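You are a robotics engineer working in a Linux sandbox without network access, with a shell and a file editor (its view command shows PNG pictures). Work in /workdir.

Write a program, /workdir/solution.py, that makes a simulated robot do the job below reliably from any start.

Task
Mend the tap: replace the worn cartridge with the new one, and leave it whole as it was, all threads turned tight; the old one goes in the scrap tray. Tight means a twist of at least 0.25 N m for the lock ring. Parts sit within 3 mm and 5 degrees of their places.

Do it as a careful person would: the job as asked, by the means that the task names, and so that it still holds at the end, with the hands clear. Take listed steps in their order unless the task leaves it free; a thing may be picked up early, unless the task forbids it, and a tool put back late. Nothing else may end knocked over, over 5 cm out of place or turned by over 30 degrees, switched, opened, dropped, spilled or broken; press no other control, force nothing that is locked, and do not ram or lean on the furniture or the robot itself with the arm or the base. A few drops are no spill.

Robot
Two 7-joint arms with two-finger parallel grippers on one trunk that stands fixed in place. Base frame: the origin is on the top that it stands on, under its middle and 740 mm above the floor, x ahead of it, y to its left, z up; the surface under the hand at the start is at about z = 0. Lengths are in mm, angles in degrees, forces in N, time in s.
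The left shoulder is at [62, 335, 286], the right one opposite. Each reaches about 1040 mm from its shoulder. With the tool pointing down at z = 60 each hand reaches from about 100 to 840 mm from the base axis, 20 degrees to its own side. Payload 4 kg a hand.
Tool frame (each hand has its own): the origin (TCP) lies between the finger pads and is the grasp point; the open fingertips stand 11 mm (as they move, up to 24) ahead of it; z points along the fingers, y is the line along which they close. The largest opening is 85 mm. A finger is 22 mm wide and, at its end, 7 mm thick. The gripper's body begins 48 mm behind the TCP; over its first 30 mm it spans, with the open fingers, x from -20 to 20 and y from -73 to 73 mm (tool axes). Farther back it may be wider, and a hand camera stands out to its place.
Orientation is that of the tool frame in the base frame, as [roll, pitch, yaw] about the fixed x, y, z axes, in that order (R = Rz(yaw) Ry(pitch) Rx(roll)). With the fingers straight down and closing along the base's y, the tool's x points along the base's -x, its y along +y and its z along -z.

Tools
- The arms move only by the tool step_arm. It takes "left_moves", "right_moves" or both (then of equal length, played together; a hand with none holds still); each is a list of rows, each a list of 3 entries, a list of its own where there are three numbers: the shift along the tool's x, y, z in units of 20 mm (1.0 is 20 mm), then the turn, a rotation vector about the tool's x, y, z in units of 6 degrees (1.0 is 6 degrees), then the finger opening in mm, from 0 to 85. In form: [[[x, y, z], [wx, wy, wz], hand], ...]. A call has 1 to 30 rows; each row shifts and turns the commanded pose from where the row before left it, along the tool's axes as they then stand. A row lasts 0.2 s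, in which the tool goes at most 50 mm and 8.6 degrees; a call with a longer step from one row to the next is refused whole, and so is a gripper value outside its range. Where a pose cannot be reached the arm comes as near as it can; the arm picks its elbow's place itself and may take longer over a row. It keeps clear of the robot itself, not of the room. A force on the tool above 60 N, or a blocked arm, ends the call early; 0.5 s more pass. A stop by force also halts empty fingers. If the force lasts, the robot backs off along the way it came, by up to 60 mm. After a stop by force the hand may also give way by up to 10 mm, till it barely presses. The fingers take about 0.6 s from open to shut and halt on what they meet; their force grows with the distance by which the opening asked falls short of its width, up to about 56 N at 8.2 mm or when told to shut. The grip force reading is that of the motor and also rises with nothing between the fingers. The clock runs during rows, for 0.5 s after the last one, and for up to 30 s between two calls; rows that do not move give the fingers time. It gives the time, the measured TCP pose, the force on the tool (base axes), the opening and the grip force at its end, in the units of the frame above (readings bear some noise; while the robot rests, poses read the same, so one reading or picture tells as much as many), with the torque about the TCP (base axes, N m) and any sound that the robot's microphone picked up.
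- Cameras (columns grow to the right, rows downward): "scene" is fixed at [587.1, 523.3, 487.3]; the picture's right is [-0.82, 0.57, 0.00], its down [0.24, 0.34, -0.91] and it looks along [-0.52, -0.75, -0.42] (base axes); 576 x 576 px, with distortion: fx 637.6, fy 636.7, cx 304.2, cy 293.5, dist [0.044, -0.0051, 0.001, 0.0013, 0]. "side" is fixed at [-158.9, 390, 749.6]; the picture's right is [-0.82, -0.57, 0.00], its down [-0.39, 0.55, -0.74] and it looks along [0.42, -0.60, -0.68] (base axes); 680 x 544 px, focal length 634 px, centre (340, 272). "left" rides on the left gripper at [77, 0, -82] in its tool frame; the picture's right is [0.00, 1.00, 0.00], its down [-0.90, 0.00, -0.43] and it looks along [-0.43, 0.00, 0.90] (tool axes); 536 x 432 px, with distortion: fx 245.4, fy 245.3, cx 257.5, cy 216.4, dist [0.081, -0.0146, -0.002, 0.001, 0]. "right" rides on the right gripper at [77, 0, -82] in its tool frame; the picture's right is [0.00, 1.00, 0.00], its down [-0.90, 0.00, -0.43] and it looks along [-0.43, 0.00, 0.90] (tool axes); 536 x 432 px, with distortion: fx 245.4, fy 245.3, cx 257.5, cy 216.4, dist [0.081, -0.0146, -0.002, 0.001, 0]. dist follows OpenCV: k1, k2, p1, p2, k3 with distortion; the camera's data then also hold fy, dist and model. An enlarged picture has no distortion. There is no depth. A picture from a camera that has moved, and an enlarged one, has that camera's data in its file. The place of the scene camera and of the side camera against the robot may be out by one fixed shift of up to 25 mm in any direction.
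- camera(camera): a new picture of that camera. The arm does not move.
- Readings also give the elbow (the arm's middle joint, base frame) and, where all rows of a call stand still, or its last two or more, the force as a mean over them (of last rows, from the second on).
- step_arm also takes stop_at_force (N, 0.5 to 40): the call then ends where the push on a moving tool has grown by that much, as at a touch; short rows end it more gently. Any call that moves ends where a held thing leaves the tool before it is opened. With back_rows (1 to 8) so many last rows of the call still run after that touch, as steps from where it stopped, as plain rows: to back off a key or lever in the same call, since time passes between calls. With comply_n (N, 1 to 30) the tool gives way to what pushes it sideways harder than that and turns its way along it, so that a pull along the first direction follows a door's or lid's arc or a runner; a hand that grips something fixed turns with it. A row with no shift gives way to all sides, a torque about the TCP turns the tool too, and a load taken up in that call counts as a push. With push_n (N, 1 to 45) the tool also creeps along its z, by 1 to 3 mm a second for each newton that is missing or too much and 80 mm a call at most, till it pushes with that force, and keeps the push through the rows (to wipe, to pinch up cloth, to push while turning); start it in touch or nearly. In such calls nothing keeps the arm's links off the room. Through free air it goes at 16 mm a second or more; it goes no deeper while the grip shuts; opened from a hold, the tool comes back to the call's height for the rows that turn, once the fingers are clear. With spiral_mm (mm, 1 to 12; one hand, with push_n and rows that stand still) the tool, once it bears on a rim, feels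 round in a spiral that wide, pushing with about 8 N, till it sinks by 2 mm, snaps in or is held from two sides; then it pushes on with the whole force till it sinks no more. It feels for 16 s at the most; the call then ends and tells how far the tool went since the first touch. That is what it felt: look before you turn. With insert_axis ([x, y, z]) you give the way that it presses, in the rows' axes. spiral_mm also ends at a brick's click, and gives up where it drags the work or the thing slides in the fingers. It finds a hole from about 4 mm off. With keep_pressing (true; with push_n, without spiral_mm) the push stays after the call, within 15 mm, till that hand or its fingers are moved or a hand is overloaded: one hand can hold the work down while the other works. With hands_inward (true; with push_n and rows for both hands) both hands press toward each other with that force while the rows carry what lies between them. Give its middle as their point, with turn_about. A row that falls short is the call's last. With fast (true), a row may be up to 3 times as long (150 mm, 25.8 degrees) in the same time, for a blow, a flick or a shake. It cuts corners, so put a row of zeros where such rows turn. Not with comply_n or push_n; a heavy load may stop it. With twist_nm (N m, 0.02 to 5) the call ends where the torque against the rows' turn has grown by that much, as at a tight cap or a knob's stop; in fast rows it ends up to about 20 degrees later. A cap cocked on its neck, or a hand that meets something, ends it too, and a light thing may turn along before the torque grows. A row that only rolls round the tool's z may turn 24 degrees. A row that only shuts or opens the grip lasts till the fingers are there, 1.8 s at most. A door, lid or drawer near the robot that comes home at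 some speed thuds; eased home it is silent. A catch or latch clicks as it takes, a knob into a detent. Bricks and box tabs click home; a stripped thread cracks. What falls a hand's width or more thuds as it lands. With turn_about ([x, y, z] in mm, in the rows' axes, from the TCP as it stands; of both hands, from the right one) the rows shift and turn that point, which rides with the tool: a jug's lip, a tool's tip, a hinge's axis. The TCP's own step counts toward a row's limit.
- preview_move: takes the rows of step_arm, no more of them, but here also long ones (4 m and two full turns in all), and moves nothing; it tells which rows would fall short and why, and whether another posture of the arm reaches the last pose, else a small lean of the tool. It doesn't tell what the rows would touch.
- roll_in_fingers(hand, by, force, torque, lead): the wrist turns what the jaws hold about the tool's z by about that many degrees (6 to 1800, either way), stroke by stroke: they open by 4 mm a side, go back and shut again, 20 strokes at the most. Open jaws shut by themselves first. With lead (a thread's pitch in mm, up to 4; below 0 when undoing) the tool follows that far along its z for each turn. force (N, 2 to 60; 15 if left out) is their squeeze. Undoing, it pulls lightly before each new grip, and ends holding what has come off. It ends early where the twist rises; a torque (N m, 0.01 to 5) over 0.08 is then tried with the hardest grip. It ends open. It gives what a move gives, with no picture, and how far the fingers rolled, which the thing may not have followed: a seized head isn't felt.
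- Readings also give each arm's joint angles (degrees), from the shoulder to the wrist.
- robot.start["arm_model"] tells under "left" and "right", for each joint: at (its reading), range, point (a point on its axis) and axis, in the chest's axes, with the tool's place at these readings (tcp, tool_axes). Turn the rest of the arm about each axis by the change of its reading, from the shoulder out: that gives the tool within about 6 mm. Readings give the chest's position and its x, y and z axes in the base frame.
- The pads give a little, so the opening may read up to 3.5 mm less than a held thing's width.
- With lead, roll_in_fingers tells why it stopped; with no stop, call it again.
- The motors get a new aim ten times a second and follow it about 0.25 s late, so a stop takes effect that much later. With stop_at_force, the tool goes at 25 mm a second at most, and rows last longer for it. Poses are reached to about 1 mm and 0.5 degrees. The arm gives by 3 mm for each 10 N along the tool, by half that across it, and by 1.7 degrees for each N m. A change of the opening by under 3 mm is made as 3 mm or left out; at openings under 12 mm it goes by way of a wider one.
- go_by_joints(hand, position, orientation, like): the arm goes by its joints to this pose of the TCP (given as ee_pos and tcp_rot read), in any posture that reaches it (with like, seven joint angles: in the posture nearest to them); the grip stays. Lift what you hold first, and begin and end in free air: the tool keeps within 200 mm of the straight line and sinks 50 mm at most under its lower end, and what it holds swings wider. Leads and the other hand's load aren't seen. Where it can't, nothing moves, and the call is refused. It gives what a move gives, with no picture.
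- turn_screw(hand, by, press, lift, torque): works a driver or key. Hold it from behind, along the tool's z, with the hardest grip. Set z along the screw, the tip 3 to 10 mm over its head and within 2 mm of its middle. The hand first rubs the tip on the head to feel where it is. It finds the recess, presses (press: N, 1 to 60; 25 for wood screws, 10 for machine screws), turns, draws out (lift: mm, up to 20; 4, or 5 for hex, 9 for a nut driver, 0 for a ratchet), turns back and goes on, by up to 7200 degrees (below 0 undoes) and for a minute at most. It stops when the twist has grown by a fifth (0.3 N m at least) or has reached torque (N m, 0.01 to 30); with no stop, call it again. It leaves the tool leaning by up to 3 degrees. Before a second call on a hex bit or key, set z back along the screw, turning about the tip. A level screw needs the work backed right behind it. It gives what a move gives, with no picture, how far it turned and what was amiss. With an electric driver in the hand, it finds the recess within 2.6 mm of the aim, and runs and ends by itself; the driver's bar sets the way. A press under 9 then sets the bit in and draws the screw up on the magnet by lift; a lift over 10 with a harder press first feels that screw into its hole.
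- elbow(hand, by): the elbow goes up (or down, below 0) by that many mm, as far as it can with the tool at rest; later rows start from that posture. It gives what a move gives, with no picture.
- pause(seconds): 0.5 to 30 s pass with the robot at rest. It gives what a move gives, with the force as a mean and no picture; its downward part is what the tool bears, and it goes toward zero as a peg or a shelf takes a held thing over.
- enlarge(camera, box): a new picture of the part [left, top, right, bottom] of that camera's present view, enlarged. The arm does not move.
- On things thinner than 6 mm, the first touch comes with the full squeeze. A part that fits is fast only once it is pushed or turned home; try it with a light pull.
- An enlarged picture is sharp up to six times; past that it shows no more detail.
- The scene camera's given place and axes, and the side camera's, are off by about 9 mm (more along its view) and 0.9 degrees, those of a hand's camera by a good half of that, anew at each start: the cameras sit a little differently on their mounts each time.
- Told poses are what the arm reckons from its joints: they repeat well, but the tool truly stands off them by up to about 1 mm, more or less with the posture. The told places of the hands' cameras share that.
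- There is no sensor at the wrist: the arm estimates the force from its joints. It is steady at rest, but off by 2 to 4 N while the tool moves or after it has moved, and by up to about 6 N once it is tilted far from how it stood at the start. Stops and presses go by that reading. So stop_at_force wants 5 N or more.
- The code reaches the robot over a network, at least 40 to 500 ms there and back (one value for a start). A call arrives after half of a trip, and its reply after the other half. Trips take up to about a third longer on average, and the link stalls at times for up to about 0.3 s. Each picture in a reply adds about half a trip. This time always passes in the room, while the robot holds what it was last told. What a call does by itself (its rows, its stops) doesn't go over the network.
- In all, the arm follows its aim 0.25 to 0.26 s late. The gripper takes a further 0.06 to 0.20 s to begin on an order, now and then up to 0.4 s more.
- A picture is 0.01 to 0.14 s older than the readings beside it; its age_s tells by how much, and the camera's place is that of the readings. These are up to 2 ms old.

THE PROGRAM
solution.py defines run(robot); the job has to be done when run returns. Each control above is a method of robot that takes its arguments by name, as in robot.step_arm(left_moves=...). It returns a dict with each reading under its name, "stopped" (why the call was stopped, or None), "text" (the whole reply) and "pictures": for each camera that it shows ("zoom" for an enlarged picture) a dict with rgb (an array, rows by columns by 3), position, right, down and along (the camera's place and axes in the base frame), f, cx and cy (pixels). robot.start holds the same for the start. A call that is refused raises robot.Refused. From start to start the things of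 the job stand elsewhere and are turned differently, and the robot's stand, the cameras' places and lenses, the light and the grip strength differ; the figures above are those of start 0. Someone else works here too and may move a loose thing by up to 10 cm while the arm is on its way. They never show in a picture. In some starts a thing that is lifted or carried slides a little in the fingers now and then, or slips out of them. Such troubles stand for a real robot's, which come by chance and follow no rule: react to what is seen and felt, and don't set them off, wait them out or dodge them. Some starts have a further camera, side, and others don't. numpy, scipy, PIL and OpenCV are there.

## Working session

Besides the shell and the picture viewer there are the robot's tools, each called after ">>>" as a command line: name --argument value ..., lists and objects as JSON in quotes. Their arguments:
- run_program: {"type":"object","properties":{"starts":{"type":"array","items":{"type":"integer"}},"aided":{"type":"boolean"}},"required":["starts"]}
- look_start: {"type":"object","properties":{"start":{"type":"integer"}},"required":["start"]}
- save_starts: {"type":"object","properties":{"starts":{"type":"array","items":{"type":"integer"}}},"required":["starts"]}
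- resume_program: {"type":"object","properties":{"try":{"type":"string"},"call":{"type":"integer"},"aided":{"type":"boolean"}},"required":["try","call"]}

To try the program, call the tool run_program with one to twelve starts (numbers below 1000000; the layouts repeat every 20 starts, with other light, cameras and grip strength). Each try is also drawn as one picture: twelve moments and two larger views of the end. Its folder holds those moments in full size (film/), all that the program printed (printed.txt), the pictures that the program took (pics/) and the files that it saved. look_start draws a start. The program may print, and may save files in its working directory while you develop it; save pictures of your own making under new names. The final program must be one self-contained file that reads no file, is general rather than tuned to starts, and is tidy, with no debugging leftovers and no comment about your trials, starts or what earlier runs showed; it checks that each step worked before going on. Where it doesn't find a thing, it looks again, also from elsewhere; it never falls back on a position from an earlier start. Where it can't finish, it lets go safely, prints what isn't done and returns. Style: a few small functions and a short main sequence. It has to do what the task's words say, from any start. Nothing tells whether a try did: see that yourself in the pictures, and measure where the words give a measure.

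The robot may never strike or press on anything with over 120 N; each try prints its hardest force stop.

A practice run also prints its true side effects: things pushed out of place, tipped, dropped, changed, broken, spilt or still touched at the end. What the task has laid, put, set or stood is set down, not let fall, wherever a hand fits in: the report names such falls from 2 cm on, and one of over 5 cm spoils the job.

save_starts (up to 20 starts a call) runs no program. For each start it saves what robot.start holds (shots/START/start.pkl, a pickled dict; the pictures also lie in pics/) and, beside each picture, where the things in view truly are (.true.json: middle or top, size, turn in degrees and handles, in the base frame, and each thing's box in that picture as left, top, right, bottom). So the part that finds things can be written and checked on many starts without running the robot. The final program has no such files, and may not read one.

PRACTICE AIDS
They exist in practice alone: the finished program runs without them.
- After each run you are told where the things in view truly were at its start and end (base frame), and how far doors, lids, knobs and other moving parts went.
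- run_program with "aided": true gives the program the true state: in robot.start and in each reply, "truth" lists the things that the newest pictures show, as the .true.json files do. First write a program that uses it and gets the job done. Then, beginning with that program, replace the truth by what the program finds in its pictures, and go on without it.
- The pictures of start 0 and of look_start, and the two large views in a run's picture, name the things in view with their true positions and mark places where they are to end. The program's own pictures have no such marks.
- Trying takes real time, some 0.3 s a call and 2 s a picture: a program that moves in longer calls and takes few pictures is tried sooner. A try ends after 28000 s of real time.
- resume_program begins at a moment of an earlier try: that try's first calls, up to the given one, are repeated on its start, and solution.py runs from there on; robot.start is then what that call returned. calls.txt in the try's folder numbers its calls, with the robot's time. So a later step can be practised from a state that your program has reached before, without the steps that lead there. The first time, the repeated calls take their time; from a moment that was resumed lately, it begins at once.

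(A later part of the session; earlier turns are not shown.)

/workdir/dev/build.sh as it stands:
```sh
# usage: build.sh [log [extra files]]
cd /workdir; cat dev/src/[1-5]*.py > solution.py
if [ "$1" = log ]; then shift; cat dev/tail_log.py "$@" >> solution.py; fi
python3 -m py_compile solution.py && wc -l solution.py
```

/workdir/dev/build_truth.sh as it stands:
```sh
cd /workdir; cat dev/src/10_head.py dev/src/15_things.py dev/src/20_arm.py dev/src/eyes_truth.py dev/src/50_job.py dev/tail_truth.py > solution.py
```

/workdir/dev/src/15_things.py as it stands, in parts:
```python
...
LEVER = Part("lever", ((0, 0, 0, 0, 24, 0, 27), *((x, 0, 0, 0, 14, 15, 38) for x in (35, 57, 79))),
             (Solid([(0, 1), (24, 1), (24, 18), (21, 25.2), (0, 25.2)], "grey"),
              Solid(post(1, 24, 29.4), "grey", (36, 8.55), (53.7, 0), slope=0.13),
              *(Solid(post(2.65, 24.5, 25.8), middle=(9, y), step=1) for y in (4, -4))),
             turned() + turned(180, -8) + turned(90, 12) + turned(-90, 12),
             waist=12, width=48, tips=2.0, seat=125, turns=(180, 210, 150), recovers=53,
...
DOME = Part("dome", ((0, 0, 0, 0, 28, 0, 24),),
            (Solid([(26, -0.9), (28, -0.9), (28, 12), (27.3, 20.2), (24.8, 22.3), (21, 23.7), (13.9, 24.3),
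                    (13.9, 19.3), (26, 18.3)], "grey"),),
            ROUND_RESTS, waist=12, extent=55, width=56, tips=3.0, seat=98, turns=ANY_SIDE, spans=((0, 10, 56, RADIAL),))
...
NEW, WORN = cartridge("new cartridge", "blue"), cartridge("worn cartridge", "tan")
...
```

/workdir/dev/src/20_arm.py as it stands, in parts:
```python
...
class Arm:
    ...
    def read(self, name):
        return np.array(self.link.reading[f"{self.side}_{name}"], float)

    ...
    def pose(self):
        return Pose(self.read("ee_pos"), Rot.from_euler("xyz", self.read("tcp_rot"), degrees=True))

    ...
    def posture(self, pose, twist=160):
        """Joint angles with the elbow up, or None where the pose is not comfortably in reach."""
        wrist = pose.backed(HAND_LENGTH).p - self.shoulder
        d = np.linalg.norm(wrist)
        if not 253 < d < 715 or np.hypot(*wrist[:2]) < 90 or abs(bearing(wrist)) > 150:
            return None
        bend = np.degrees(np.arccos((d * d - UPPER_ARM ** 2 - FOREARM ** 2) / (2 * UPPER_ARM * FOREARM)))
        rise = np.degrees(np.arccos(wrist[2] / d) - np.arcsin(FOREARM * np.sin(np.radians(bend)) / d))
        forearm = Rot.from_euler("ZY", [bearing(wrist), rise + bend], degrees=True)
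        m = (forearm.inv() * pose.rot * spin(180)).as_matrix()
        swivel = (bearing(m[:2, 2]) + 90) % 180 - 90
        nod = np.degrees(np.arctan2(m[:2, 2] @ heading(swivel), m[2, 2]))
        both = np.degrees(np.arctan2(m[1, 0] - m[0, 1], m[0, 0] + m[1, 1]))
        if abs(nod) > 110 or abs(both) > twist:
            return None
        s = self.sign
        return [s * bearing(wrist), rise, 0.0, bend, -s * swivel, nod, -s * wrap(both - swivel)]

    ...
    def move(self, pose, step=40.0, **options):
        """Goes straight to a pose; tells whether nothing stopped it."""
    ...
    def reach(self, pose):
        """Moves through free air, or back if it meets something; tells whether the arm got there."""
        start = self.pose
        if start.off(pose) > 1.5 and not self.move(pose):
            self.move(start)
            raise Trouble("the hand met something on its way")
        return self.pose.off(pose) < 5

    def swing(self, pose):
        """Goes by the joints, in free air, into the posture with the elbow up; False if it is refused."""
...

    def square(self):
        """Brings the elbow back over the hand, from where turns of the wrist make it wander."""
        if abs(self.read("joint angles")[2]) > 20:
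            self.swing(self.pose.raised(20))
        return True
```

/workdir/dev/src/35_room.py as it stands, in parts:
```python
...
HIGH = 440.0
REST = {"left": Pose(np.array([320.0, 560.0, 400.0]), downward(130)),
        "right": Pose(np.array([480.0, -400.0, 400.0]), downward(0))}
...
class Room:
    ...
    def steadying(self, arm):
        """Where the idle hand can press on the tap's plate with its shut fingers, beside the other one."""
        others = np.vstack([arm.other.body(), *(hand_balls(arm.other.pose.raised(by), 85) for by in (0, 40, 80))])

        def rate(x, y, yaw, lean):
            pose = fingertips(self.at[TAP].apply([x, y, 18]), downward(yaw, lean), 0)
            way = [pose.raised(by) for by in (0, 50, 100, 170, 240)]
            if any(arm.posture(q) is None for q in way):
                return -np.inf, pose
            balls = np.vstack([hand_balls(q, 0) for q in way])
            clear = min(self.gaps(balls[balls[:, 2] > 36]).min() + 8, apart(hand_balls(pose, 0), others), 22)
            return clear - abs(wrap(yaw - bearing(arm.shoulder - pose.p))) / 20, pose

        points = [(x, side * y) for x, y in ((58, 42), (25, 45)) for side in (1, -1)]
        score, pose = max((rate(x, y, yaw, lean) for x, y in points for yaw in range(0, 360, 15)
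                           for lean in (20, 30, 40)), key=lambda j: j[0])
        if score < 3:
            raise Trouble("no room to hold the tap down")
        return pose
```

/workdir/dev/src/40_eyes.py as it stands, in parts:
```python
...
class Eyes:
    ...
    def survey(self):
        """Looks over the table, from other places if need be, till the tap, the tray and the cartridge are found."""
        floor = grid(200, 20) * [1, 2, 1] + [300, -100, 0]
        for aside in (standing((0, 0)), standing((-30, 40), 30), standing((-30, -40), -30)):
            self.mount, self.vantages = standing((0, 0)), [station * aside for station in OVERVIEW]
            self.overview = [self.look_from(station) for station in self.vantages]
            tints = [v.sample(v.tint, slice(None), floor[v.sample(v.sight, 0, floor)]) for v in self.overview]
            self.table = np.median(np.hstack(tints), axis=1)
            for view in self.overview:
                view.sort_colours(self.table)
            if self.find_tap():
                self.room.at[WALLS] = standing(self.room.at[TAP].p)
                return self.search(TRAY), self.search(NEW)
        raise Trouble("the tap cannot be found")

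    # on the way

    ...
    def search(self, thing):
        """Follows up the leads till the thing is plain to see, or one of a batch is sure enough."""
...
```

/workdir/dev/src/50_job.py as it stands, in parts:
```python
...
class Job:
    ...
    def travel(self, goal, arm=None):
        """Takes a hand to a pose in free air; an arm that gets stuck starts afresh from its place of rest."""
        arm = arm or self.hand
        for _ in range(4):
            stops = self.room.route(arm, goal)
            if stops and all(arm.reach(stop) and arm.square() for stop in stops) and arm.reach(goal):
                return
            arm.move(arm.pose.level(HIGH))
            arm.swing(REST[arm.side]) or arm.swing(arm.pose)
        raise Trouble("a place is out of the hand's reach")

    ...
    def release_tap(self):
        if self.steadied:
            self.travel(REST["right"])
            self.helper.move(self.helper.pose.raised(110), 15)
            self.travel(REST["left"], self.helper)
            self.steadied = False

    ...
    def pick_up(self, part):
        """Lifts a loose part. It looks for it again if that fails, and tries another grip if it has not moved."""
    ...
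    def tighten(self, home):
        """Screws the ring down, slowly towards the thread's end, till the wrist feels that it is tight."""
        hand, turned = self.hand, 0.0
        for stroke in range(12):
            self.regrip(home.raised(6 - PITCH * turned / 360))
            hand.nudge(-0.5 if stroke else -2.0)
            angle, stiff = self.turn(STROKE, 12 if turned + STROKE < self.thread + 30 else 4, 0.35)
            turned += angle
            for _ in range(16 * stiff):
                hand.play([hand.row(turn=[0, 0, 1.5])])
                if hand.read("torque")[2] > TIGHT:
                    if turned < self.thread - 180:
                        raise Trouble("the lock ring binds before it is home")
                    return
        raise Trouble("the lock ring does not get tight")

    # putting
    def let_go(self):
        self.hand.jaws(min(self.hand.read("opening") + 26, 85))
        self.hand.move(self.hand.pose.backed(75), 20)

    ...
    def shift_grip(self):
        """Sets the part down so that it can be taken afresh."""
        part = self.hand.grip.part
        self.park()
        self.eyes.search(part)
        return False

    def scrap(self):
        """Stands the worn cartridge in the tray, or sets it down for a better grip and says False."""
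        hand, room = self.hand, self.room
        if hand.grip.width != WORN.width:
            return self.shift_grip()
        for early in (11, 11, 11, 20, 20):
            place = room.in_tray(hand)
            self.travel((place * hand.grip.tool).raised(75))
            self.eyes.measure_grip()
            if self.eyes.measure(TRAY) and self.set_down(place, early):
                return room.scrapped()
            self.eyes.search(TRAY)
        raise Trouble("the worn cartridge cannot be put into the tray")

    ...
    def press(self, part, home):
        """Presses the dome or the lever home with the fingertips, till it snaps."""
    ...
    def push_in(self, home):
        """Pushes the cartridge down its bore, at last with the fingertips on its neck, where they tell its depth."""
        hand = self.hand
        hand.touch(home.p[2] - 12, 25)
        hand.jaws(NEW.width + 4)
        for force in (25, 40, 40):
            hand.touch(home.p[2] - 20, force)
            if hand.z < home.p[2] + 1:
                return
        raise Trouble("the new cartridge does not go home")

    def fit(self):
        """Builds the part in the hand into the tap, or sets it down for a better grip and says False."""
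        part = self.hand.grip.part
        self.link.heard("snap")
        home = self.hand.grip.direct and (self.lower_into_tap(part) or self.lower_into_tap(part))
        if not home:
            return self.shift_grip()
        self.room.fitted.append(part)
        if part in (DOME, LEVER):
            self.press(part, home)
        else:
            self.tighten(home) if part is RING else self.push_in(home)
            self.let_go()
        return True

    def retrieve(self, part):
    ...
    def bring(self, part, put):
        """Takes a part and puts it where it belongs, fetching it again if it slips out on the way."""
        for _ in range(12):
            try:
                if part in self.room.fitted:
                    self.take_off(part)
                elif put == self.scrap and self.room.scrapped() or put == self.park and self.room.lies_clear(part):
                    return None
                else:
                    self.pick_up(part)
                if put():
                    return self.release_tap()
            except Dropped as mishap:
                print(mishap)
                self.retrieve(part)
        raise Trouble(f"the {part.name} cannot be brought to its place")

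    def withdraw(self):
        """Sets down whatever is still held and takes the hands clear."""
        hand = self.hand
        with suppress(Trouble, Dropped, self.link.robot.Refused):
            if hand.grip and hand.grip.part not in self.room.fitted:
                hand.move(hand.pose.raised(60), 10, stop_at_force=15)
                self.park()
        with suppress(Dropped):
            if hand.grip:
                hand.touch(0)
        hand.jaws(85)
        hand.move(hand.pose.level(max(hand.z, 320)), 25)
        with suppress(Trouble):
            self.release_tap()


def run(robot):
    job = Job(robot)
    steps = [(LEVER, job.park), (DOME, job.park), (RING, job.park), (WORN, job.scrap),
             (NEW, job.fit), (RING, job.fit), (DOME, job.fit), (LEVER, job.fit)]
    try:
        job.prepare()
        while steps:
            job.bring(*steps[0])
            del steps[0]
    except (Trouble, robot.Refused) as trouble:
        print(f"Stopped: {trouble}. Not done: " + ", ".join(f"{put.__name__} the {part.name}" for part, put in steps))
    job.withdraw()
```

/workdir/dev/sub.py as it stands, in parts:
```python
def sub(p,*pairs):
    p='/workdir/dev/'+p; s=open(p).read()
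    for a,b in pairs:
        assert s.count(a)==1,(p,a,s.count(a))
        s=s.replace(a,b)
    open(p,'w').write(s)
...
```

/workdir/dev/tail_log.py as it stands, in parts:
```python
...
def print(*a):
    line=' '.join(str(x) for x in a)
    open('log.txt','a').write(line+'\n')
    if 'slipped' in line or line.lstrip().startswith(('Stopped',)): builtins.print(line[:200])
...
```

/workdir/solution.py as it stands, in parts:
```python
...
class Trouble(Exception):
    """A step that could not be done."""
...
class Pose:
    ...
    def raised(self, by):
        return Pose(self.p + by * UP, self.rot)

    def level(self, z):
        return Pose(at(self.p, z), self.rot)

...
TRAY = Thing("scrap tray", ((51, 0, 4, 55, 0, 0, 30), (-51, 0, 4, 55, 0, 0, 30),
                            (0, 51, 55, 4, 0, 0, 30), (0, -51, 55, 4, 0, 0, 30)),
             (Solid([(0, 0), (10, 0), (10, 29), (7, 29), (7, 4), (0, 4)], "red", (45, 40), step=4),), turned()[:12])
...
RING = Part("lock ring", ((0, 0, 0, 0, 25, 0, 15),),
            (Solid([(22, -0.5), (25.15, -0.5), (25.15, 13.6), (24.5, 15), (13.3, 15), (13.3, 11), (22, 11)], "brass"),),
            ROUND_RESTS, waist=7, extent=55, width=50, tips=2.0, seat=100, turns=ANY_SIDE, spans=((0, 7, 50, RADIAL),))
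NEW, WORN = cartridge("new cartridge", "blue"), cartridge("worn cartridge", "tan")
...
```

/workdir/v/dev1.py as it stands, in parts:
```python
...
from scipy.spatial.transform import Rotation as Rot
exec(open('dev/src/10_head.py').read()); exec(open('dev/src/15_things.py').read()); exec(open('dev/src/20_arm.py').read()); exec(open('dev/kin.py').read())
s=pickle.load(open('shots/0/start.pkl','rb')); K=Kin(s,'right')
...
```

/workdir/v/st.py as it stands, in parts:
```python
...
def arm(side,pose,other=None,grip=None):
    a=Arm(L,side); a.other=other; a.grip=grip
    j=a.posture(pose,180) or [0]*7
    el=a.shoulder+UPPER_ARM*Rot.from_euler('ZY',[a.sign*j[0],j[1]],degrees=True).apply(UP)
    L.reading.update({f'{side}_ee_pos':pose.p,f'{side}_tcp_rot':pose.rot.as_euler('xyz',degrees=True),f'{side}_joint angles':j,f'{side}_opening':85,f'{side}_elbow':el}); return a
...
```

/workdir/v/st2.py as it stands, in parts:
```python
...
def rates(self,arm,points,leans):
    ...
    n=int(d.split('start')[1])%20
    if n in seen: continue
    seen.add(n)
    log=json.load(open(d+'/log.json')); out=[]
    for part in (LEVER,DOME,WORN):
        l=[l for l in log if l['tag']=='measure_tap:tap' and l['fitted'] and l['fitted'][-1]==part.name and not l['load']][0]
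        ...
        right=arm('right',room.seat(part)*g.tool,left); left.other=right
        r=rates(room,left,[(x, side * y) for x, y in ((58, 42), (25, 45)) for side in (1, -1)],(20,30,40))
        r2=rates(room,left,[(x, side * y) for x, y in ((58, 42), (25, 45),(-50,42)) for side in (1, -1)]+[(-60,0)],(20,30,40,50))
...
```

```bash
cd /workdir && export OMP_NUM_THREADS=1 OPENBLAS_NUM_THREADS=1 && python3 - <<'EOF'
s=open('v/st2.py').read()
s=s.replace("    if n in seen: continue\n","    if n in seen or n not in (15,11,1): continue\n")
s=s[:s.index("        r=rates(room")]+'''        for p in [(58,42),(58,-42),(72,42),(72,-42),(40,46),(40,-46),(25,45),(25,-45),(0,46),(0,-46),(-50,42),(-50,-42),(-60,0)]:
            r=rates(room,left,[p],(20,30,40,50))
            print(n,part.name,[float(v) for v in r[0]],flush=True)
'''
s=s.replace("for part in (LEVER,DOME,WORN)","for part in (LEVER,DOME)")
open('v/st3.py','w').write(s)
EOF
python3 v/st3.py; grep -l "^steady" runs/03*/log.txt | while read f; do echo $f $(grep -B12 "^steady" $f | grep -E "^take_off" | tail -1); done
```

```text
1 lever [12.8, 16.0, 33.0, 58.0, 42.0, 195.0, 40.0]
1 lever [7.9, 14.0, 28.0, 58.0, -42.0, 30.0, 20.0]
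1 lever [18.7, 24.0, 39.0, 72.0, 42.0, 195.0, 40.0]
1 lever [7.8, 14.0, 41.0, 72.0, -42.0, 30.0, 20.0]
1 lever [6.3, 23.0, 10.0, 40.0, 46.0, 195.0, 30.0]
1 lever [8.4, 13.0, 42.0, 40.0, -46.0, 45.0, 30.0]
1 lever [10.3, 20.0, 13.0, 25.0, 45.0, 180.0, 30.0]
1 lever [8.4, 13.0, 29.0, 25.0, -45.0, 45.0, 30.0]
1 lever [9.5, 15.0, 31.0, 0.0, 46.0, 225.0, 40.0]
1 lever [6.2, 12.0, 11.0, 0.0, -46.0, 45.0, 30.0]
1 lever [18.9, 24.0, 22.0, -50.0, 42.0, 180.0, 30.0]
1 lever [16.4, 24.0, 66.0, -50.0, -42.0, 240.0, 50.0]
1 lever [16.9, 24.0, 55.0, -60.0, 0.0, 225.0, 40.0]
1 dome [12.9, 16.0, 18.0, 58.0, 42.0, 195.0, 40.0]
1 dome [7.9, 14.0, 25.0, 58.0, -42.0, 30.0, 20.0]
1 dome [16.4, 24.0, 20.0, 72.0, 42.0, 195.0, 40.0]
1 dome [7.8, 14.0, 31.0, 72.0, -42.0, 30.0, 20.0]
1 dome [5.7, 11.0, 18.0, 40.0, 46.0, 225.0, 50.0]
1 dome [8.3, 13.0, 35.0, 40.0, -46.0, 45.0, 30.0]
1 dome [6.6, 12.0, 24.0, 25.0, 45.0, 225.0, 50.0]
1 dome [8.4, 13.0, 21.0, 25.0, -45.0, 45.0, 30.0]
1 dome [9.5, 15.0, 21.0, 0.0, 46.0, 225.0, 40.0]
1 dome [3.2, 7.0, 22.0, 0.0, -46.0, 60.0, 40.0]
1 dome [18.2, 24.0, 25.0, -50.0, 42.0, 195.0, 30.0]
1 dome [15.7, 24.0, 53.0, -50.0, -42.0, 255.0, 30.0]
1 dome [16.9, 24.0, 45.0, -60.0, 0.0, 225.0, 40.0]
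11 lever [6.8, 10.0, 27.0, 58.0, 42.0, 180.0, 30.0]
11 lever [16.4, 21.0, 86.0, 58.0, -42.0, 45.0, 50.0]
11 lever [16.7, 23.0, 20.0, 72.0, 42.0, 180.0, 20.0]
11 lever [16.3, 21.0, 94.0, 72.0, -42.0, 45.0, 50.0]
11 lever [4.4, 23.0, 7.0, 40.0, 46.0, 165.0, 20.0]
11 lever [12.6, 17.0, 61.0, 40.0, -46.0, 45.0, 40.0]
11 lever [7.6, 10.0, 20.0, 25.0, 45.0, 165.0, 30.0]
11 lever [11.8, 16.0, 48.0, 25.0, -45.0, 45.0, 40.0]
11 lever [10.0, 16.0, 50.0, 0.0, 46.0, 225.0, 50.0]
11 lever [10.6, 15.0, 31.0, 0.0, -46.0, 45.0, 40.0]
11 lever [16.9, 25.0, 60.0, -50.0, 42.0, 210.0, 40.0]
11 lever [15.9, 23.0, 29.0, -50.0, -42.0, 240.0, 40.0]
11 lever [17.7, 22.0, 47.0, -60.0, 0.0, 195.0, 50.0]
11 dome [6.6, 10.0, 17.0, 58.0, 42.0, 180.0, 30.0]
11 dome [16.4, 21.0, 68.0, 58.0, -42.0, 45.0, 50.0]
11 dome [10.3, 14.0, 22.0, 72.0, 42.0, 180.0, 30.0]
11 dome [16.4, 21.0, 77.0, 72.0, -42.0, 45.0, 50.0]
11 dome [0.9, 23.0, 3.0, 40.0, 46.0, 165.0, 20.0]
11 dome [12.7, 17.0, 51.0, 40.0, -46.0, 45.0, 40.0]
11 dome [6.7, 10.0, 9.0, 25.0, 45.0, 165.0, 30.0]
11 dome [11.9, 16.0, 40.0, 25.0, -45.0, 45.0, 40.0]
11 dome [10.0, 16.0, 37.0, 0.0, 46.0, 225.0, 50.0]
11 dome [10.6, 15.0, 21.0, 0.0, -46.0, 45.0, 40.0]
11 dome [16.9, 25.0, 47.0, -50.0, 42.0, 210.0, 40.0]
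11 dome [15.9, 23.0, 26.0, -50.0, -42.0, 240.0, 40.0]
11 dome [17.7, 22.0, 27.0, -60.0, 0.0, 195.0, 50.0]
15 lever [9.3, 15.0, 13.0, 58.0, 42.0, 195.0, 30.0]
15 lever [-2.1, 2.0, 80.0, 58.0, -42.0, 60.0, 40.0]
15 lever [17.1, 23.0, 21.0, 72.0, 42.0, 195.0, 30.0]
15 lever [-0.8, 4.0, 49.0, 72.0, -42.0, 45.0, 20.0]
15 lever [8.4, 12.0, 40.0, 40.0, 46.0, 180.0, 40.0]
15 lever [-1.8, 2.0, 46.0, 40.0, -46.0, 60.0, 30.0]
15 lever [9.9, 14.0, 13.0, 25.0, 45.0, 180.0, 30.0]
15 lever [-5.3, -2.0, 31.0, 25.0, -45.0, 60.0, 30.0]
15 lever [8.6, 15.0, 49.0, 0.0, 46.0, 240.0, 50.0]
15 lever [-6.6, -3.0, 10.0, 0.0, -46.0, 60.0, 30.0]
15 lever [16.3, 25.0, 54.0, -50.0, 42.0, 225.0, 40.0]
15 lever [9.4, 17.0, 21.0, -50.0, -42.0, 270.0, 30.0]
15 lever [16.5, 23.0, 43.0, -60.0, 0.0, 225.0, 40.0]
15 dome [0.8, 15.0, 5.0, 58.0, 42.0, 195.0, 30.0]
15 dome [-2.1, 2.0, 62.0, 58.0, -42.0, 60.0, 40.0]
15 dome [3.9, 23.0, 8.0, 72.0, 42.0, 195.0, 30.0]
15 dome [-0.8, 4.0, 26.0, 72.0, -42.0, 45.0, 20.0]
15 dome [8.7, 12.0, 28.0, 40.0, 46.0, 180.0, 40.0]
15 dome [-1.7, 2.0, 35.0, 40.0, -46.0, 60.0, 30.0]
15 dome [-0.5, 15.0, 3.0, 25.0, 45.0, 180.0, 30.0]
15 dome [-5.3, -2.0, 25.0, 25.0, -45.0, 60.0, 30.0]
15 dome [8.6, 15.0, 36.0, 0.0, 46.0, 240.0, 50.0]
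15 dome [-6.5, -3.0, 2.0, 0.0, -46.0, 60.0, 30.0]
15 dome [16.3, 25.0, 52.0, -50.0, 42.0, 225.0, 40.0]
15 dome [13.5, 21.0, 34.0, -50.0, -42.0, 270.0, 20.0]
15 dome [16.5, 24.0, 41.0, -60.0, 0.0, 225.0, 40.0]
runs/030_start12/log.txt take_off 177.9 call 60 lever
runs/030_start18/log.txt take_off 1161.0 call 539 lever
runs/031_start9/log.txt take_off 185.4 call 67 lever
runs/032_start16/log.txt take_off 205.8 call 66 lever
runs/033_start203/log.txt take_off 182.7 call 68 lever
runs/037_start219/log.txt take_off 180.5 call 56 lever
runs/037_start230/log.txt take_off 186.4 call 64 lever
runs/039_start243/log.txt take_off 190.6 call 66 lever
runs/039_start255/log.txt take_off 173.8 call 71 lever
runs/039_start259/log.txt take_off 202.6 call 65 lever
```

```bash
cd /workdir && cp -r dev/src dev/old/src6 && cd dev && python3 - <<'EOF'
import sys; sys.path.insert(0,'.')
from sub import *
print(open('sub.py').read())
EOF
sed -n 55,75p src/40_eyes.py
```

```text
def sub(p,*pairs):
    p='/workdir/dev/'+p; s=open(p).read()
    for a,b in pairs:
        assert s.count(a)==1,(p,a,s.count(a))
        s=s.replace(a,b)
    open(p,'w').write(s)
def between(p,start,end,new):
    p='/workdir/dev/'+p; s=open(p).read(); a=s.index(start); b=s.index(end,a) if end else len(s)
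    open(p,'w').write(s[:a]+new+s[b:])

        shape, slack = self.room.shape(thing), (step, step, 0, 0, 0, 8)
        fits = [locate(views, shape, [thing.resting(xy, rot) for rot in thing.rests], grid(100, step), step, slack, 3)
                for xy in tiles]
        near = self.room.at.get(thing, self.room.at.get(TAP, OVERVIEW[2])).p
        return sorted(fits, key=lambda fit: np.linalg.norm((fit.pose.p - near)[:2]) / 3000 - fit.share)

    # at the start

    def calibrate(self, views, reaches):
        """Finds out how the camera sits on the hand, from views of the tap; tells whether they now agree."""
        shape, slack = self.room.shape(TAP), (reaches[0] / 2, reaches[0] / 2, 0, 0, 0, reaches[0] / 3)
        self.room.at[TAP], change = refine(views, shape, self.room.at[TAP], slack, reaches, MOUNT_SLACK)
        self.mount *= change
        for view in {*views, *self.overview}:
            view.camera *= change
        return judge(views, shape, self.room.at[TAP], reaches[-1]).share > SEEN

    def circle_tap(self):
        tap, views = self.room.at[TAP].p, []
        out = self.hand.outward(Pose(tap, downward(0)))
        for turn, z, aside in ((-135, 300, (0, 50)), (-45, 215, (-10, 0)), (45, 215, (-10, 0)), (135, 215, (-10, 0))):
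```

```bash
cd /workdir && python3 - <<'EOF'
import sys; sys.path.insert(0,'dev')
from sub import *
sub('src/50_job.py',
('''            if stops and all(arm.reach(stop) and arm.square() for stop in stops) and arm.reach(goal):
                return
            arm.move(arm.pose.level(HIGH))
            arm.swing(REST[arm.side]) or arm.swing(arm.pose)
''','''            if stops and arm.follow(stops) and arm.reach(goal):
                return
            arm.move(arm.pose.level(HIGH))
            if not arm.swing(REST[arm.side]):
                arm.swing(arm.pose)
'''),
('''        if part in (DOME, LEVER):
            self.press(part, home)
        else:
            self.tighten(home) if part is RING else self.push_in(home)
            self.let_go()
        return True
''','''        if part is NEW:
            self.push_in(home)
        elif part is RING:
            self.tighten(home)
        else:
            self.press(part, home)
        return True
'''),
('''                        raise Trouble("the lock ring binds before it is home")
                    return
''','''                        raise Trouble("the lock ring binds before it is home")
                    self.let_go()
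                    return
'''),
('''            if hand.z < home.p[2] + 1:
                return
''','''            if hand.z < home.p[2] + 1:
                self.let_go()
                return
'''),
('''                    return None
                else:
                    self.pick_up(part)
                if put():
                    return self.release_tap()
''','''                    return
                else:
                    self.pick_up(part)
                if put():
                    self.release_tap()
                    return
'''),
('''    except (Trouble, robot.Refused) as trouble:
''','''    except Exception as trouble:
'''),
('''with suppress(Trouble, Dropped, self.link.robot.Refused):''','''with suppress(Exception):'''),
)
sub('src/20_arm.py',
('''    def square(self):
        """Brings the elbow back over the hand, from where turns of the wrist make it wander."""
        if abs(self.read("joint angles")[2]) > 20:
            self.swing(self.pose.raised(20))
        return True
''','''    def follow(self, stops):
        """Goes from stop to stop, bringing the elbow back up where turns of the wrist have made it wander."""
        for stop in stops:
            if not self.reach(stop):
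                return False
            if abs(self.read("joint angles")[2]) > 20:
                self.swing(self.pose.raised(20))
        return True
'''))
sub('src/40_eyes.py',
('''                return self.search(TRAY), self.search(NEW)
''','''                self.search(TRAY)
                self.search(NEW)
                return
'''))
sub('src/35_room.py',
('''((58, 42), (25, 45)) for side''','''((58, 42), (40, 46), (25, 45)) for side'''),
('''        if score < 3:
            raise Trouble("no room''','''        if score < 0:
            raise Trouble("no room'''))
EOF
grep -n "square" dev/src/* dev/*.py v/e7.py v/st.py; export OMP_NUM_THREADS=1 OPENBLAS_NUM_THREADS=1; bash dev/build.sh && python3 v/st.py; awk 'length>120' solution.py; python3 -m pyflakes solution.py 2>&1 | head
```

```text
dev/src/30_view.py:190:    """Shifts that fill a square."""
dev/base_solution.py:6:from scipy.optimize import least_squares
1552 solution.py
0 [(True, True, 34), (True, True, 29), (True, True, 52)]
1 [(True, True, 36), (True, True, 19), (True, True, 34)]
2 [(True, True, 38), (True, True, 29), (True, True, 43)]
3 [(True, True, 38), (True, True, 42), (True, True, 34)]
4 [(True, True, 38), (True, True, 29), (True, True, 55)]
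5 [(True, True, 29), (True, True, 30), (True, True, 33)]
6 [(True, True, 29), (True, True, 18), (True, True, 33)]
7 [(True, True, 38), (True, True, 29), (True, True, 55)]
8 [(True, True, 29), (True, True, 30), (True, True, 33)]
9 [(True, True, 38), (True, True, 29), (True, True, 55)]
10 [(True, True, 34), (True, True, 29), (True, True, 52)]
11 [(True, True, 19), (True, True, 51), (True, True, 33)]
12 [(True, True, 63), (True, True, 51), (True, True, 32)]
13 [(True, True, 38), (True, True, 29), (True, True, 34)]
14 [(True, True, 29), (True, True, 35), (True, True, 33)]
15 [(True, True, 16), (True, True, 30), (True, True, 32)]
16 [(True, True, 47), (True, True, 35), (True, True, 33)]
17 [(True, True, 38), (True, True, 29), (True, True, 55)]
18 [(True, True, 47), (True, True, 35), (True, True, 62)]
19 [(True, True, 29), (True, True, 18), (True, True, 32)]
python3.13: No module named pyflakes
```

```bash
cd /workdir && cat > dev/tail_steady.py <<'EOF'

_pull=Job.pull
def pull(self,stroke):
    if not self.steadied: return False
    return _pull(self,stroke)
Job.pull=pull
EOF
bash dev/build.sh log dev/tail_steady.py
```

```text
1642 solution.py
```

>>> run_program --starts '[275,271,266,279]' --aided true

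```text
start 275: the program ran to its end; ended at 1084 s after 567 calls; force stops 0; side effects: none; picture: runs/040_start275/film.png
truly, at the start (base frame, mm): new cartridge middle [273.0, -88.0, 36.0], turned -11.0 degrees; dome cover middle [240.0, 50.0, 110.0], turned -90.0 degrees; tap lever middle [240.0, 84.0, 144.0], turned -90.0 degrees; faucet scrap top [220.0, 295.0, 4.0], turned -90.0 degrees; leaflet middle [418.0, -26.0, 133.0], turned -91.0 degrees; tap body middle [240.0, 78.0, 55.0], turned -90.0 degrees; scrap tray middle [220.0, 295.0, 15.0], turned -90.0 degrees
truly, at the end (base frame, mm): new cartridge middle [241.0, 51.0, 106.0], turned -90.0 degrees; dome cover middle [240.0, 50.0, 110.0], turned -90.0 degrees; tap lever middle [240.0, 84.0, 144.0], turned -89.0 degrees; worn cartridge middle [221.0, 297.0, 40.0], turned -1.0 degrees; faucet scrap top [220.0, 295.0, 4.0], turned -90.0 degrees; tap body middle [240.0, 78.0, 55.0], turned -90.0 degrees; leaflet middle [418.0, -26.0, 133.0], turned -91.0 degrees; scrap tray middle [220.0, 295.0, 15.0], turned -90.0 degrees

start 271: the program ran to its end; ended at 966 s after 510 calls; force stops 0; side effects: none; picture: runs/040_start271/film.png
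truly, at the start (base frame, mm): new cartridge middle [258.0, -208.0, 36.0], turned 86.0 degrees; dome cover middle [240.0, 0.0, 110.0], turned -90.0 degrees; tap lever middle [240.0, 34.0, 144.0], turned -90.0 degrees; faucet scrap top [220.0, 245.0, 4.0], turned -90.0 degrees; leaflet middle [508.0, -85.0, 133.0], turned -85.0 degrees; tap body middle [240.0, 28.0, 55.0], turned -90.0 degrees; scrap tray middle [220.0, 245.0, 15.0], turned -90.0 degrees; small enamel tin middle [650.0, -520.0, 36.0], turned -77.0 degrees
truly, at the end (base frame, mm): new cartridge middle [242.0, 0.0, 105.0], turned -90.0 degrees; dome cover middle [240.0, 0.0, 110.0], turned -90.0 degrees; tap lever middle [240.0, 34.0, 144.0], turned -89.0 degrees; worn cartridge middle [220.0, 246.0, 40.0], turned 0.0 degrees; faucet scrap top [220.0, 245.0, 4.0], turned -90.0 degrees; tap body middle [240.0, 28.0, 55.0], turned -90.0 degrees; leaflet middle [508.0, -85.0, 133.0], turned -85.0 degrees; scrap tray middle [220.0, 245.0, 15.0], turned -90.0 degrees

start 266: the program ran to its end; ended at 1015 s after 495 calls; force stops 0; side effects: none; picture: runs/040_start266/film.png
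truly, at the start (base frame, mm): new cartridge middle [278.0, -188.0, 36.0], turned 61.0 degrees; dome cover middle [290.0, 0.0, 110.0], turned -90.0 degrees; tap lever middle [290.0, 34.0, 144.0], turned -90.0 degrees; leaflet middle [550.0, -25.0, 133.0], turned -86.0 degrees; tap body middle [290.0, 28.0, 55.0], turned -90.0 degrees; scrap tray middle [270.0, 245.0, 15.0], turned -90.0 degrees
truly, at the end (base frame, mm): new cartridge middle [291.0, 0.0, 106.0], turned -90.0 degrees; lock ring middle [290.0, 0.0, 107.0], turned -23.0 degrees; dome cover middle [290.0, 0.0, 110.0], turned -90.0 degrees; tap lever middle [289.0, 34.0, 144.0], turned -88.0 degrees; worn cartridge middle [269.0, 246.0, 40.0], turned 0.0 degrees; faucet scrap top [270.0, 245.0, 4.0], turned -90.0 degrees; tap body middle [290.0, 28.0, 55.0], turned -90.0 degrees; leaflet middle [550.0, -25.0, 133.0], turned -86.0 degrees; scrap tray middle [270.0, 245.0, 15.0], turned -90.0 degrees

start 279: the program ran to its end; ended at 771 s after 334 calls; force stops 0; side effects: none; picture: runs/040_start279/film.png
truly, at the start (base frame, mm): new cartridge middle [83.0, -154.0, 36.0], turned 92.0 degrees; dome cover middle [190.0, -150.0, 110.0], turned -90.0 degrees; tap lever middle [190.0, -116.0, 144.0], turned -90.0 degrees; faucet scrap top [170.0, 95.0, 4.0], turned -90.0 degrees; leaflet middle [419.0, -16.0, 133.0], turned -84.0 degrees
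truly, at the end (base frame, mm): new cartridge middle [83.0, -154.0, 36.0], turned 92.0 degrees; lock ring middle [500.0, -400.0, 8.0], turned -97.0 degrees; dome cover middle [299.0, -480.0, 12.0], turned -90.0 degrees; tap lever middle [378.0, -366.0, 18.0], turned -88.0 degrees; worn cartridge middle [420.0, -500.0, 36.0], turned -90.0 degrees; faucet scrap top [170.0, 95.0, 4.0], turned -90.0 degrees
Stopped: a place is out of the hand's reach. Not done: scrap the worn cartridge, fit the new cartridge, fit the lock ring, fit the dome, fit the lever
```

```bash
cd /workdir && grep -n "" runs/040_start279/log.txt | sed -n '/take_off.*worn/,$p' | cut -c1-260; tail -40 runs/040_start279/calls.txt | cut -c1-200
```

```text
59:take_off 576.2 call 245 worn cartridge
60:   swing 584.7 [52.0, -8.0, -1.0, 125.0, -0.0, 62.0, -53.0]
61:   measure_tap tap True 0.75 [ 191.1 -149.5    0.    89.8    0. ] err [ 1.1  1.5  0.  -0.2] cpu 0 pic 31
62:steady 591.8 call 253
63:   swing 604.2 [-10.0, 15.0, 0.0, 68.0, 0.0, 97.0, 10.0]
64:   swing 615.7 [-10.0, 16.0, 0.0, 71.0, -0.0, 94.0, 10.0]
65:    626.4 {'stop_at_force': 6.0} [ 480.2 -399.7  400.4] 0 [-0.7 -0.7 -0.8] 0.28
66:   swing 637.7 [51.0, -12.0, -2.0, 96.0, -1.0, 96.0, -53.0]
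67:   measure_tap tap True 0.7 [ 190.9 -149.5    0.    89.9    0. ] err [ 0.9  1.5  0.  -0.1] cpu 0 pic 33
68:scrap 663.5 call 296
69:   !! 669.7 [192.2  96.9 449.1] ['right hand out of reach, approached as far as the arm can: row 1 (row 1: the arm would meet the other arm; short by 34.0 mm and 0.0 degrees)']
70:   !! 670.6 [192.1  96.9 448.8] ['right hand out of reach, approached as far as the arm can: row 1 (row 1: the arm would meet the other arm; short by 9.0 mm and 0.0 degrees)']
71:   swing 678.8 [-11.0, 16.0, -1.0, 71.0, 0.0, 93.0, 9.0]
72:   !! 684.1 [199.7  88.3 400.8] ['right hand out of reach, approached as far as the arm can: row 10 (row 10: the arm would meet the other arm; short by 10.0 mm and 1.0 degrees)']
73:   swing 694.1 [-11.0, 16.0, -2.0, 71.0, 0.0, 93.0, 9.0]
74:   !! 699.8 [199.   87.  399.6] ['right hand out of reach, approached as far as the arm can: row 10 (row 10: the arm would meet the other arm; short by 11.0 mm and 1.0 degrees)']
75:   swing 710.0 [-11.0, 16.0, -2.0, 71.0, 1.0, 93.0, 9.0]
76:   !! 715.2 [198.5  87.1 401.4] ['right hand out of reach, approached as far as the arm can: row 10 (row 10: the arm would meet the other arm; short by 10.0 mm and 1.0 degrees)']
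77:   swing 725.2 [-11.0, 15.0, -2.0, 71.0, 1.0, 93.0, 9.0]
78:Stopped: a place is out of the hand's reach. Not done: scrap the worn cartridge, fit the new cartridge, fit the lock ring, fit the dome, fit the lever
79:withdraw 725.2 call 313
80:park 728.4 call 314
81:   grip worn cartridge 0.76 [ 420.4 -500.2   45.9   -0.3    0.2] err [ 1.7 -0.2 -0.1 -0.3] slid [ 0.2 -0.5  0.1] cpu 0 pic 35
82:set_down 733.9 call 317 [ 420.  -500.     0.    -0.1] 
83:    737.7 {'stop_at_force': 6.0} [ 420.7 -499.9   80.3] 0 [-0.1 -0.8  2.7] 0.25
84:   measure worn cartridge True 0.82 [ 420.9 -499.3    0.     0.2    0. ] err [2.2 0.7 0.  0.2] cpu 0 pic 36
85:   swing 769.8 [-10.0, 16.0, -1.0, 71.0, 0.0, 94.0, 9.0]
295 662.1 s step_arm
296 663.5 s step_arm
297 666.0 s step_arm
298 668.7 s step_arm
299 669.7 s step_arm
300 670.6 s step_arm
301 678.8 s go_by_joints
302 680.6 s step_arm
303 684.1 s step_arm
304 685.8 s step_arm
305 694.1 s go_by_joints
306 696.3 s step_arm
307 699.8 s step_arm
308 701.6 s step_arm
309 710.0 s go_by_joints
310 711.7 s step_arm
311 715.2 s step_arm
312 716.9 s step_arm
313 725.2 s go_by_joints
314 728.4 s step_arm
315 730.6 s step_arm
316 733.9 s step_arm
317 734.1 s enlarge
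318 735.5 s step_arm
319 737.7 s step_arm
320 739.0 s step_arm
321 741.4 s step_arm
322 741.6 s enlarge
323 743.1 s step_arm
324 745.3 s step_arm
325 746.4 s step_arm
326 748.5 s step_arm
327 750.2 s step_arm
328 752.5 s step_arm
329 754.8 s step_arm
330 758.8 s step_arm
331 762.7 s step_arm
332 766.6 s step_arm
333 769.8 s go_by_joints
334 770.7 s step_arm
```

View /workdir/runs/040_start279/film.png

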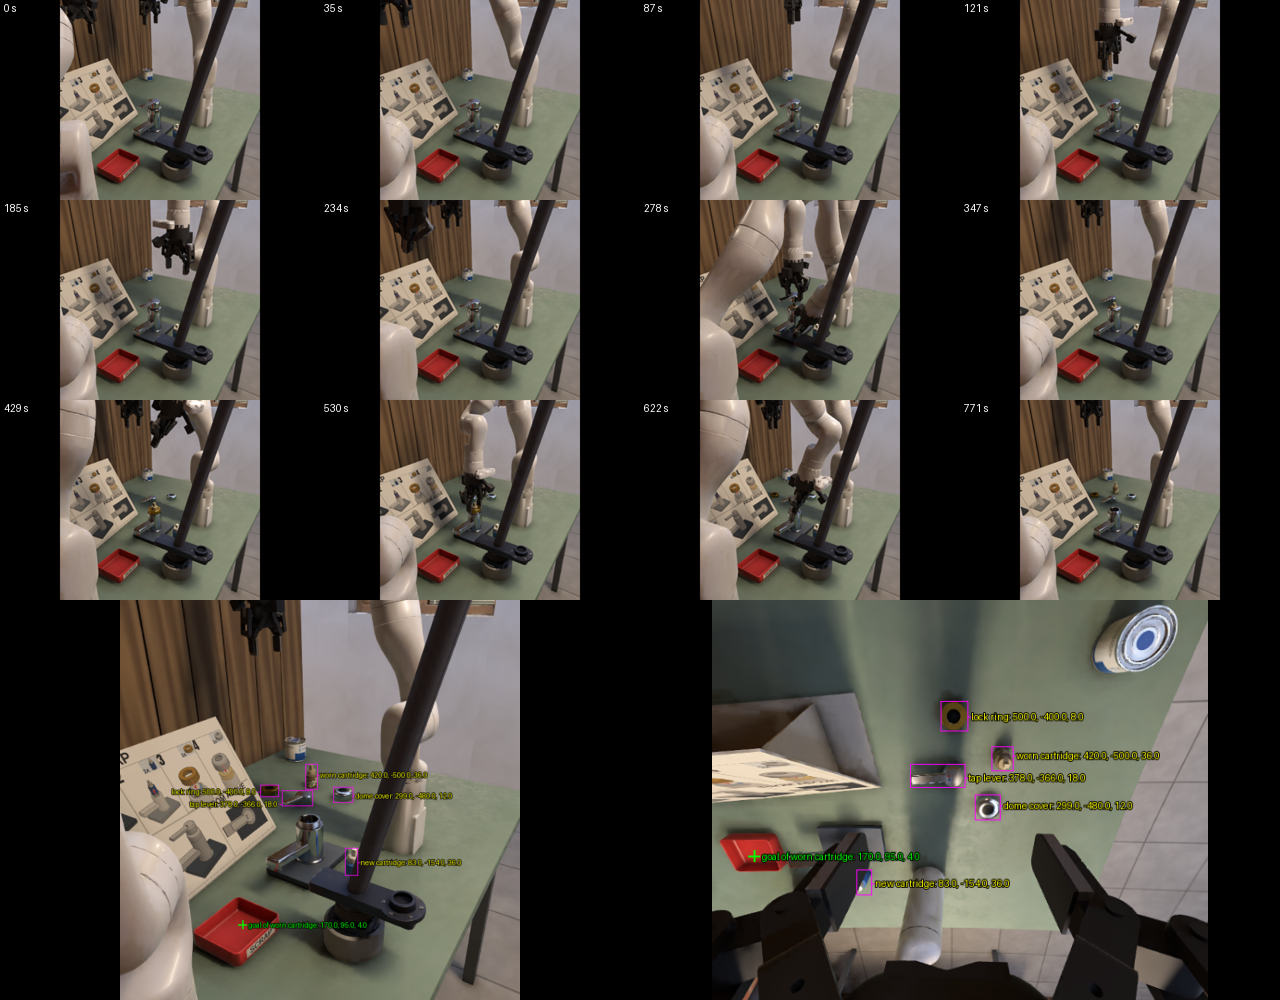

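```bash
cd /workdir && python3 - <<'EOF'
import sys; sys.path.insert(0,'dev')
from sub import *
sub('src/50_job.py',
('''            return self.shift_grip()
        for early in (11, 11, 11, 20, 20):
''','''            return self.shift_grip()
        self.release_tap()
        for early in (11, 11, 11, 20, 20):
'''))
EOF
bash dev/build.sh log dev/tail_steady.py; grep -h "would meet" runs/040_start{275,271,266}/log.txt | cut -c1-200
```

```text
1643 solution.py
```

>>> run_program --starts '[279,272,262,265,267,261]' --aided true

```text
start 279: the program ran to its end; ended at 1061 s after 513 calls; force stops 0; side effects: none; picture: runs/041_start279/film.png
truly, at the start (base frame, mm): new cartridge middle [83.0, -154.0, 36.0], turned 92.0 degrees; dome cover middle [190.0, -150.0, 110.0], turned -90.0 degrees; tap lever middle [190.0, -116.0, 144.0], turned -90.0 degrees; faucet scrap top [170.0, 95.0, 4.0], turned -90.0 degrees; leaflet middle [419.0, -16.0, 133.0], turned -84.0 degrees
truly, at the end (base frame, mm): new cartridge middle [192.0, -150.0, 106.0], turned -90.0 degrees; lock ring middle [190.0, -150.0, 107.0], turned -26.0 degrees; dome cover middle [190.0, -150.0, 110.0], turned -92.0 degrees; tap lever middle [190.0, -116.0, 144.0], turned -90.0 degrees; worn cartridge middle [170.0, 96.0, 40.0], turned 0.0 degrees; faucet scrap top [170.0, 95.0, 4.0], turned -90.0 degrees; tap body middle [190.0, -122.0, 55.0], turned -90.0 degrees; leaflet middle [419.0, -16.0, 133.0], turned -84.0 degrees; scrap tray middle [170.0, 95.0, 15.0], turned -90.0 degrees

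start 272: the program ran to its end; ended at 986 s after 503 calls; force stops 0; side effects: none; picture: runs/041_start272/film.png
truly, at the start (base frame, mm): new cartridge middle [75.0, -94.0, 36.0], turned 113.0 degrees; dome cover middle [190.0, -100.0, 110.0], turned -90.0 degrees; tap lever middle [190.0, -66.0, 144.0], turned -90.0 degrees; faucet scrap top [170.0, 145.0, 4.0], turned -90.0 degrees; small enamel tin middle [600.0, -620.0, 36.0], turned -77.0 degrees; leaflet middle [439.0, -207.0, 133.0], turned -77.0 degrees
truly, at the end (base frame, mm): new cartridge middle [191.0, -101.0, 106.0], turned -90.0 degrees; lock ring middle [189.0, -101.0, 107.0], turned -25.0 degrees; dome cover middle [189.0, -101.0, 110.0], turned -91.0 degrees; tap lever middle [188.0, -68.0, 144.0], turned -89.0 degrees; worn cartridge middle [169.0, 147.0, 40.0], turned -1.0 degrees; faucet scrap top [170.0, 145.0, 4.0], turned -90.0 degrees; tap body middle [189.0, -73.0, 55.0], turned -91.0 degrees; leaflet middle [439.0, -207.0, 133.0], turned -77.0 degrees; scrap tray middle [170.0, 145.0, 15.0], turned -90.0 degrees

start 262: the program ran to its end; ended at 932 s after 480 calls; force stops 0; side effects: none; picture: runs/041_start262/film.png
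truly, at the start (base frame, mm): new cartridge middle [7.0, -183.0, 36.0], turned -43.0 degrees; dome cover middle [190.0, -50.0, 110.0], turned -90.0 degrees; tap lever middle [190.0, -16.0, 144.0], turned -90.0 degrees; faucet scrap top [170.0, 195.0, 4.0], turned -90.0 degrees; leaflet middle [487.0, -97.0, 133.0], turned -78.0 degrees; tap body middle [190.0, -22.0, 55.0], turned -90.0 degrees; scrap tray middle [170.0, 195.0, 15.0], turned -90.0 degrees
truly, at the end (base frame, mm): new cartridge middle [193.0, -50.0, 106.0], turned -90.0 degrees; lock ring middle [191.0, -50.0, 107.0], turned -34.0 degrees; dome cover middle [191.0, -50.0, 110.0], turned -92.0 degrees; tap lever middle [191.0, -17.0, 144.0], turned -90.0 degrees; worn cartridge middle [170.0, 196.0, 40.0], turned 90.0 degrees; faucet scrap top [170.0, 195.0, 4.0], turned -90.0 degrees; tap body middle [191.0, -22.0, 55.0], turned -89.0 degrees; leaflet middle [487.0, -97.0, 133.0], turned -78.0 degrees; scrap tray middle [170.0, 195.0, 15.0], turned -90.0 degrees

start 265: the program ran to its end; ended at 1158 s after 535 calls; force stops 0; side effects: none; picture: runs/041_start265/film.png
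truly, at the start (base frame, mm): new cartridge middle [250.0, -394.0, 36.0], turned -110.0 degrees; dome cover middle [240.0, -150.0, 110.0], turned -90.0 degrees; tap lever middle [240.0, -116.0, 144.0], turned -90.0 degrees; faucet scrap top [220.0, 95.0, 4.0], turned -90.0 degrees; leaflet middle [521.0, -97.0, 133.0], turned -96.0 degrees; tap body middle [240.0, -122.0, 55.0], turned -90.0 degrees; scrap tray middle [220.0, 95.0, 15.0], turned -90.0 degrees
truly, at the end (base frame, mm): new cartridge middle [241.0, -151.0, 106.0], turned -91.0 degrees; dome cover middle [239.0, -151.0, 110.0], turned -91.0 degrees; tap lever middle [239.0, -117.0, 144.0], turned -90.0 degrees; worn cartridge middle [219.0, 97.0, 40.0], turned 0.0 degrees; faucet scrap top [220.0, 95.0, 4.0], turned -90.0 degrees; tap body middle [239.0, -123.0, 55.0], turned -91.0 degrees; leaflet middle [521.0, -97.0, 133.0], turned -96.0 degrees; scrap tray middle [220.0, 95.0, 15.0], turned -90.0 degrees

start 267: the program ran to its end; ended at 987 s after 482 calls; force stops 0; side effects: none; picture: runs/041_start267/film.png
truly, at the start (base frame, mm): new cartridge middle [165.0, -271.0, 36.0], turned -163.0 degrees; dome cover middle [290.0, -150.0, 110.0], turned -90.0 degrees; tap lever middle [290.0, -116.0, 144.0], turned -90.0 degrees; faucet scrap top [270.0, 95.0, 4.0], turned -90.0 degrees; leaflet middle [561.0, -145.0, 133.0], turned -81.0 degrees; small enamel tin middle [700.0, -670.0, 36.0], turned -77.0 degrees; tap body middle [290.0, -122.0, 55.0], turned -90.0 degrees
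truly, at the end (base frame, mm): new cartridge middle [291.0, -151.0, 106.0], turned -91.0 degrees; lock ring middle [290.0, -151.0, 107.0], turned -20.0 degrees; dome cover middle [290.0, -151.0, 110.0], turned -90.0 degrees; tap lever middle [289.0, -118.0, 144.0], turned -89.0 degrees; worn cartridge middle [270.0, 96.0, 40.0], turned 0.0 degrees; faucet scrap top [270.0, 95.0, 4.0], turned -90.0 degrees; tap body middle [290.0, -123.0, 55.0], turned -90.0 degrees; leaflet middle [561.0, -145.0, 133.0], turned -81.0 degrees; scrap tray middle [270.0, 95.0, 15.0], turned -90.0 degrees

start 261: the program ran to its end; ended at 939 s after 502 calls; force stops 0; side effects: none; picture: runs/041_start261/film.png
truly, at the start (base frame, mm): new cartridge middle [140.0, -98.0, 36.0], turned 88.0 degrees; dome cover middle [290.0, 50.0, 110.0], turned -90.0 degrees; tap lever middle [290.0, 84.0, 144.0], turned -90.0 degrees; faucet scrap top [270.0, 295.0, 4.0], turned -90.0 degrees; leaflet middle [513.0, 62.0, 133.0], turned -93.0 degrees; tap body middle [290.0, 78.0, 55.0], turned -90.0 degrees; scrap tray middle [270.0, 295.0, 15.0], turned -90.0 degrees
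truly, at the end (base frame, mm): new cartridge middle [292.0, 51.0, 105.0], turned -91.0 degrees; lock ring middle [291.0, 50.0, 107.0], turned -48.0 degrees; dome cover middle [291.0, 50.0, 110.0], turned -90.0 degrees; tap lever middle [292.0, 84.0, 144.0], turned -92.0 degrees; worn cartridge middle [270.0, 296.0, 40.0], turned 0.0 degrees; faucet scrap top [270.0, 295.0, 4.0], turned -90.0 degrees; tap body middle [291.0, 78.0, 55.0], turned -90.0 degrees; leaflet middle [513.0, 62.0, 133.0], turned -93.0 degrees; scrap tray middle [270.0, 295.0, 15.0], turned -90.0 degrees
```

```bash
cd /workdir && bash dev/build.sh && grep -nE "truth|open\(|json|pickle|print\(|start [0-9]|earlier run|debug" solution.py; awk 'length>120' solution.py | wc -l; cp solution.py dev/old/final_candidate1.py; md5sum solution.py
```

```text
1553 solution.py
1522:                print(mishap)
1552:        print(f"Stopped: {trouble}. Not done: " + ", ".join(f"{put.__name__} the {part.name}" for part, put in steps))
0
457c875e23c4a1d75e78166758f17a66  solution.py
```

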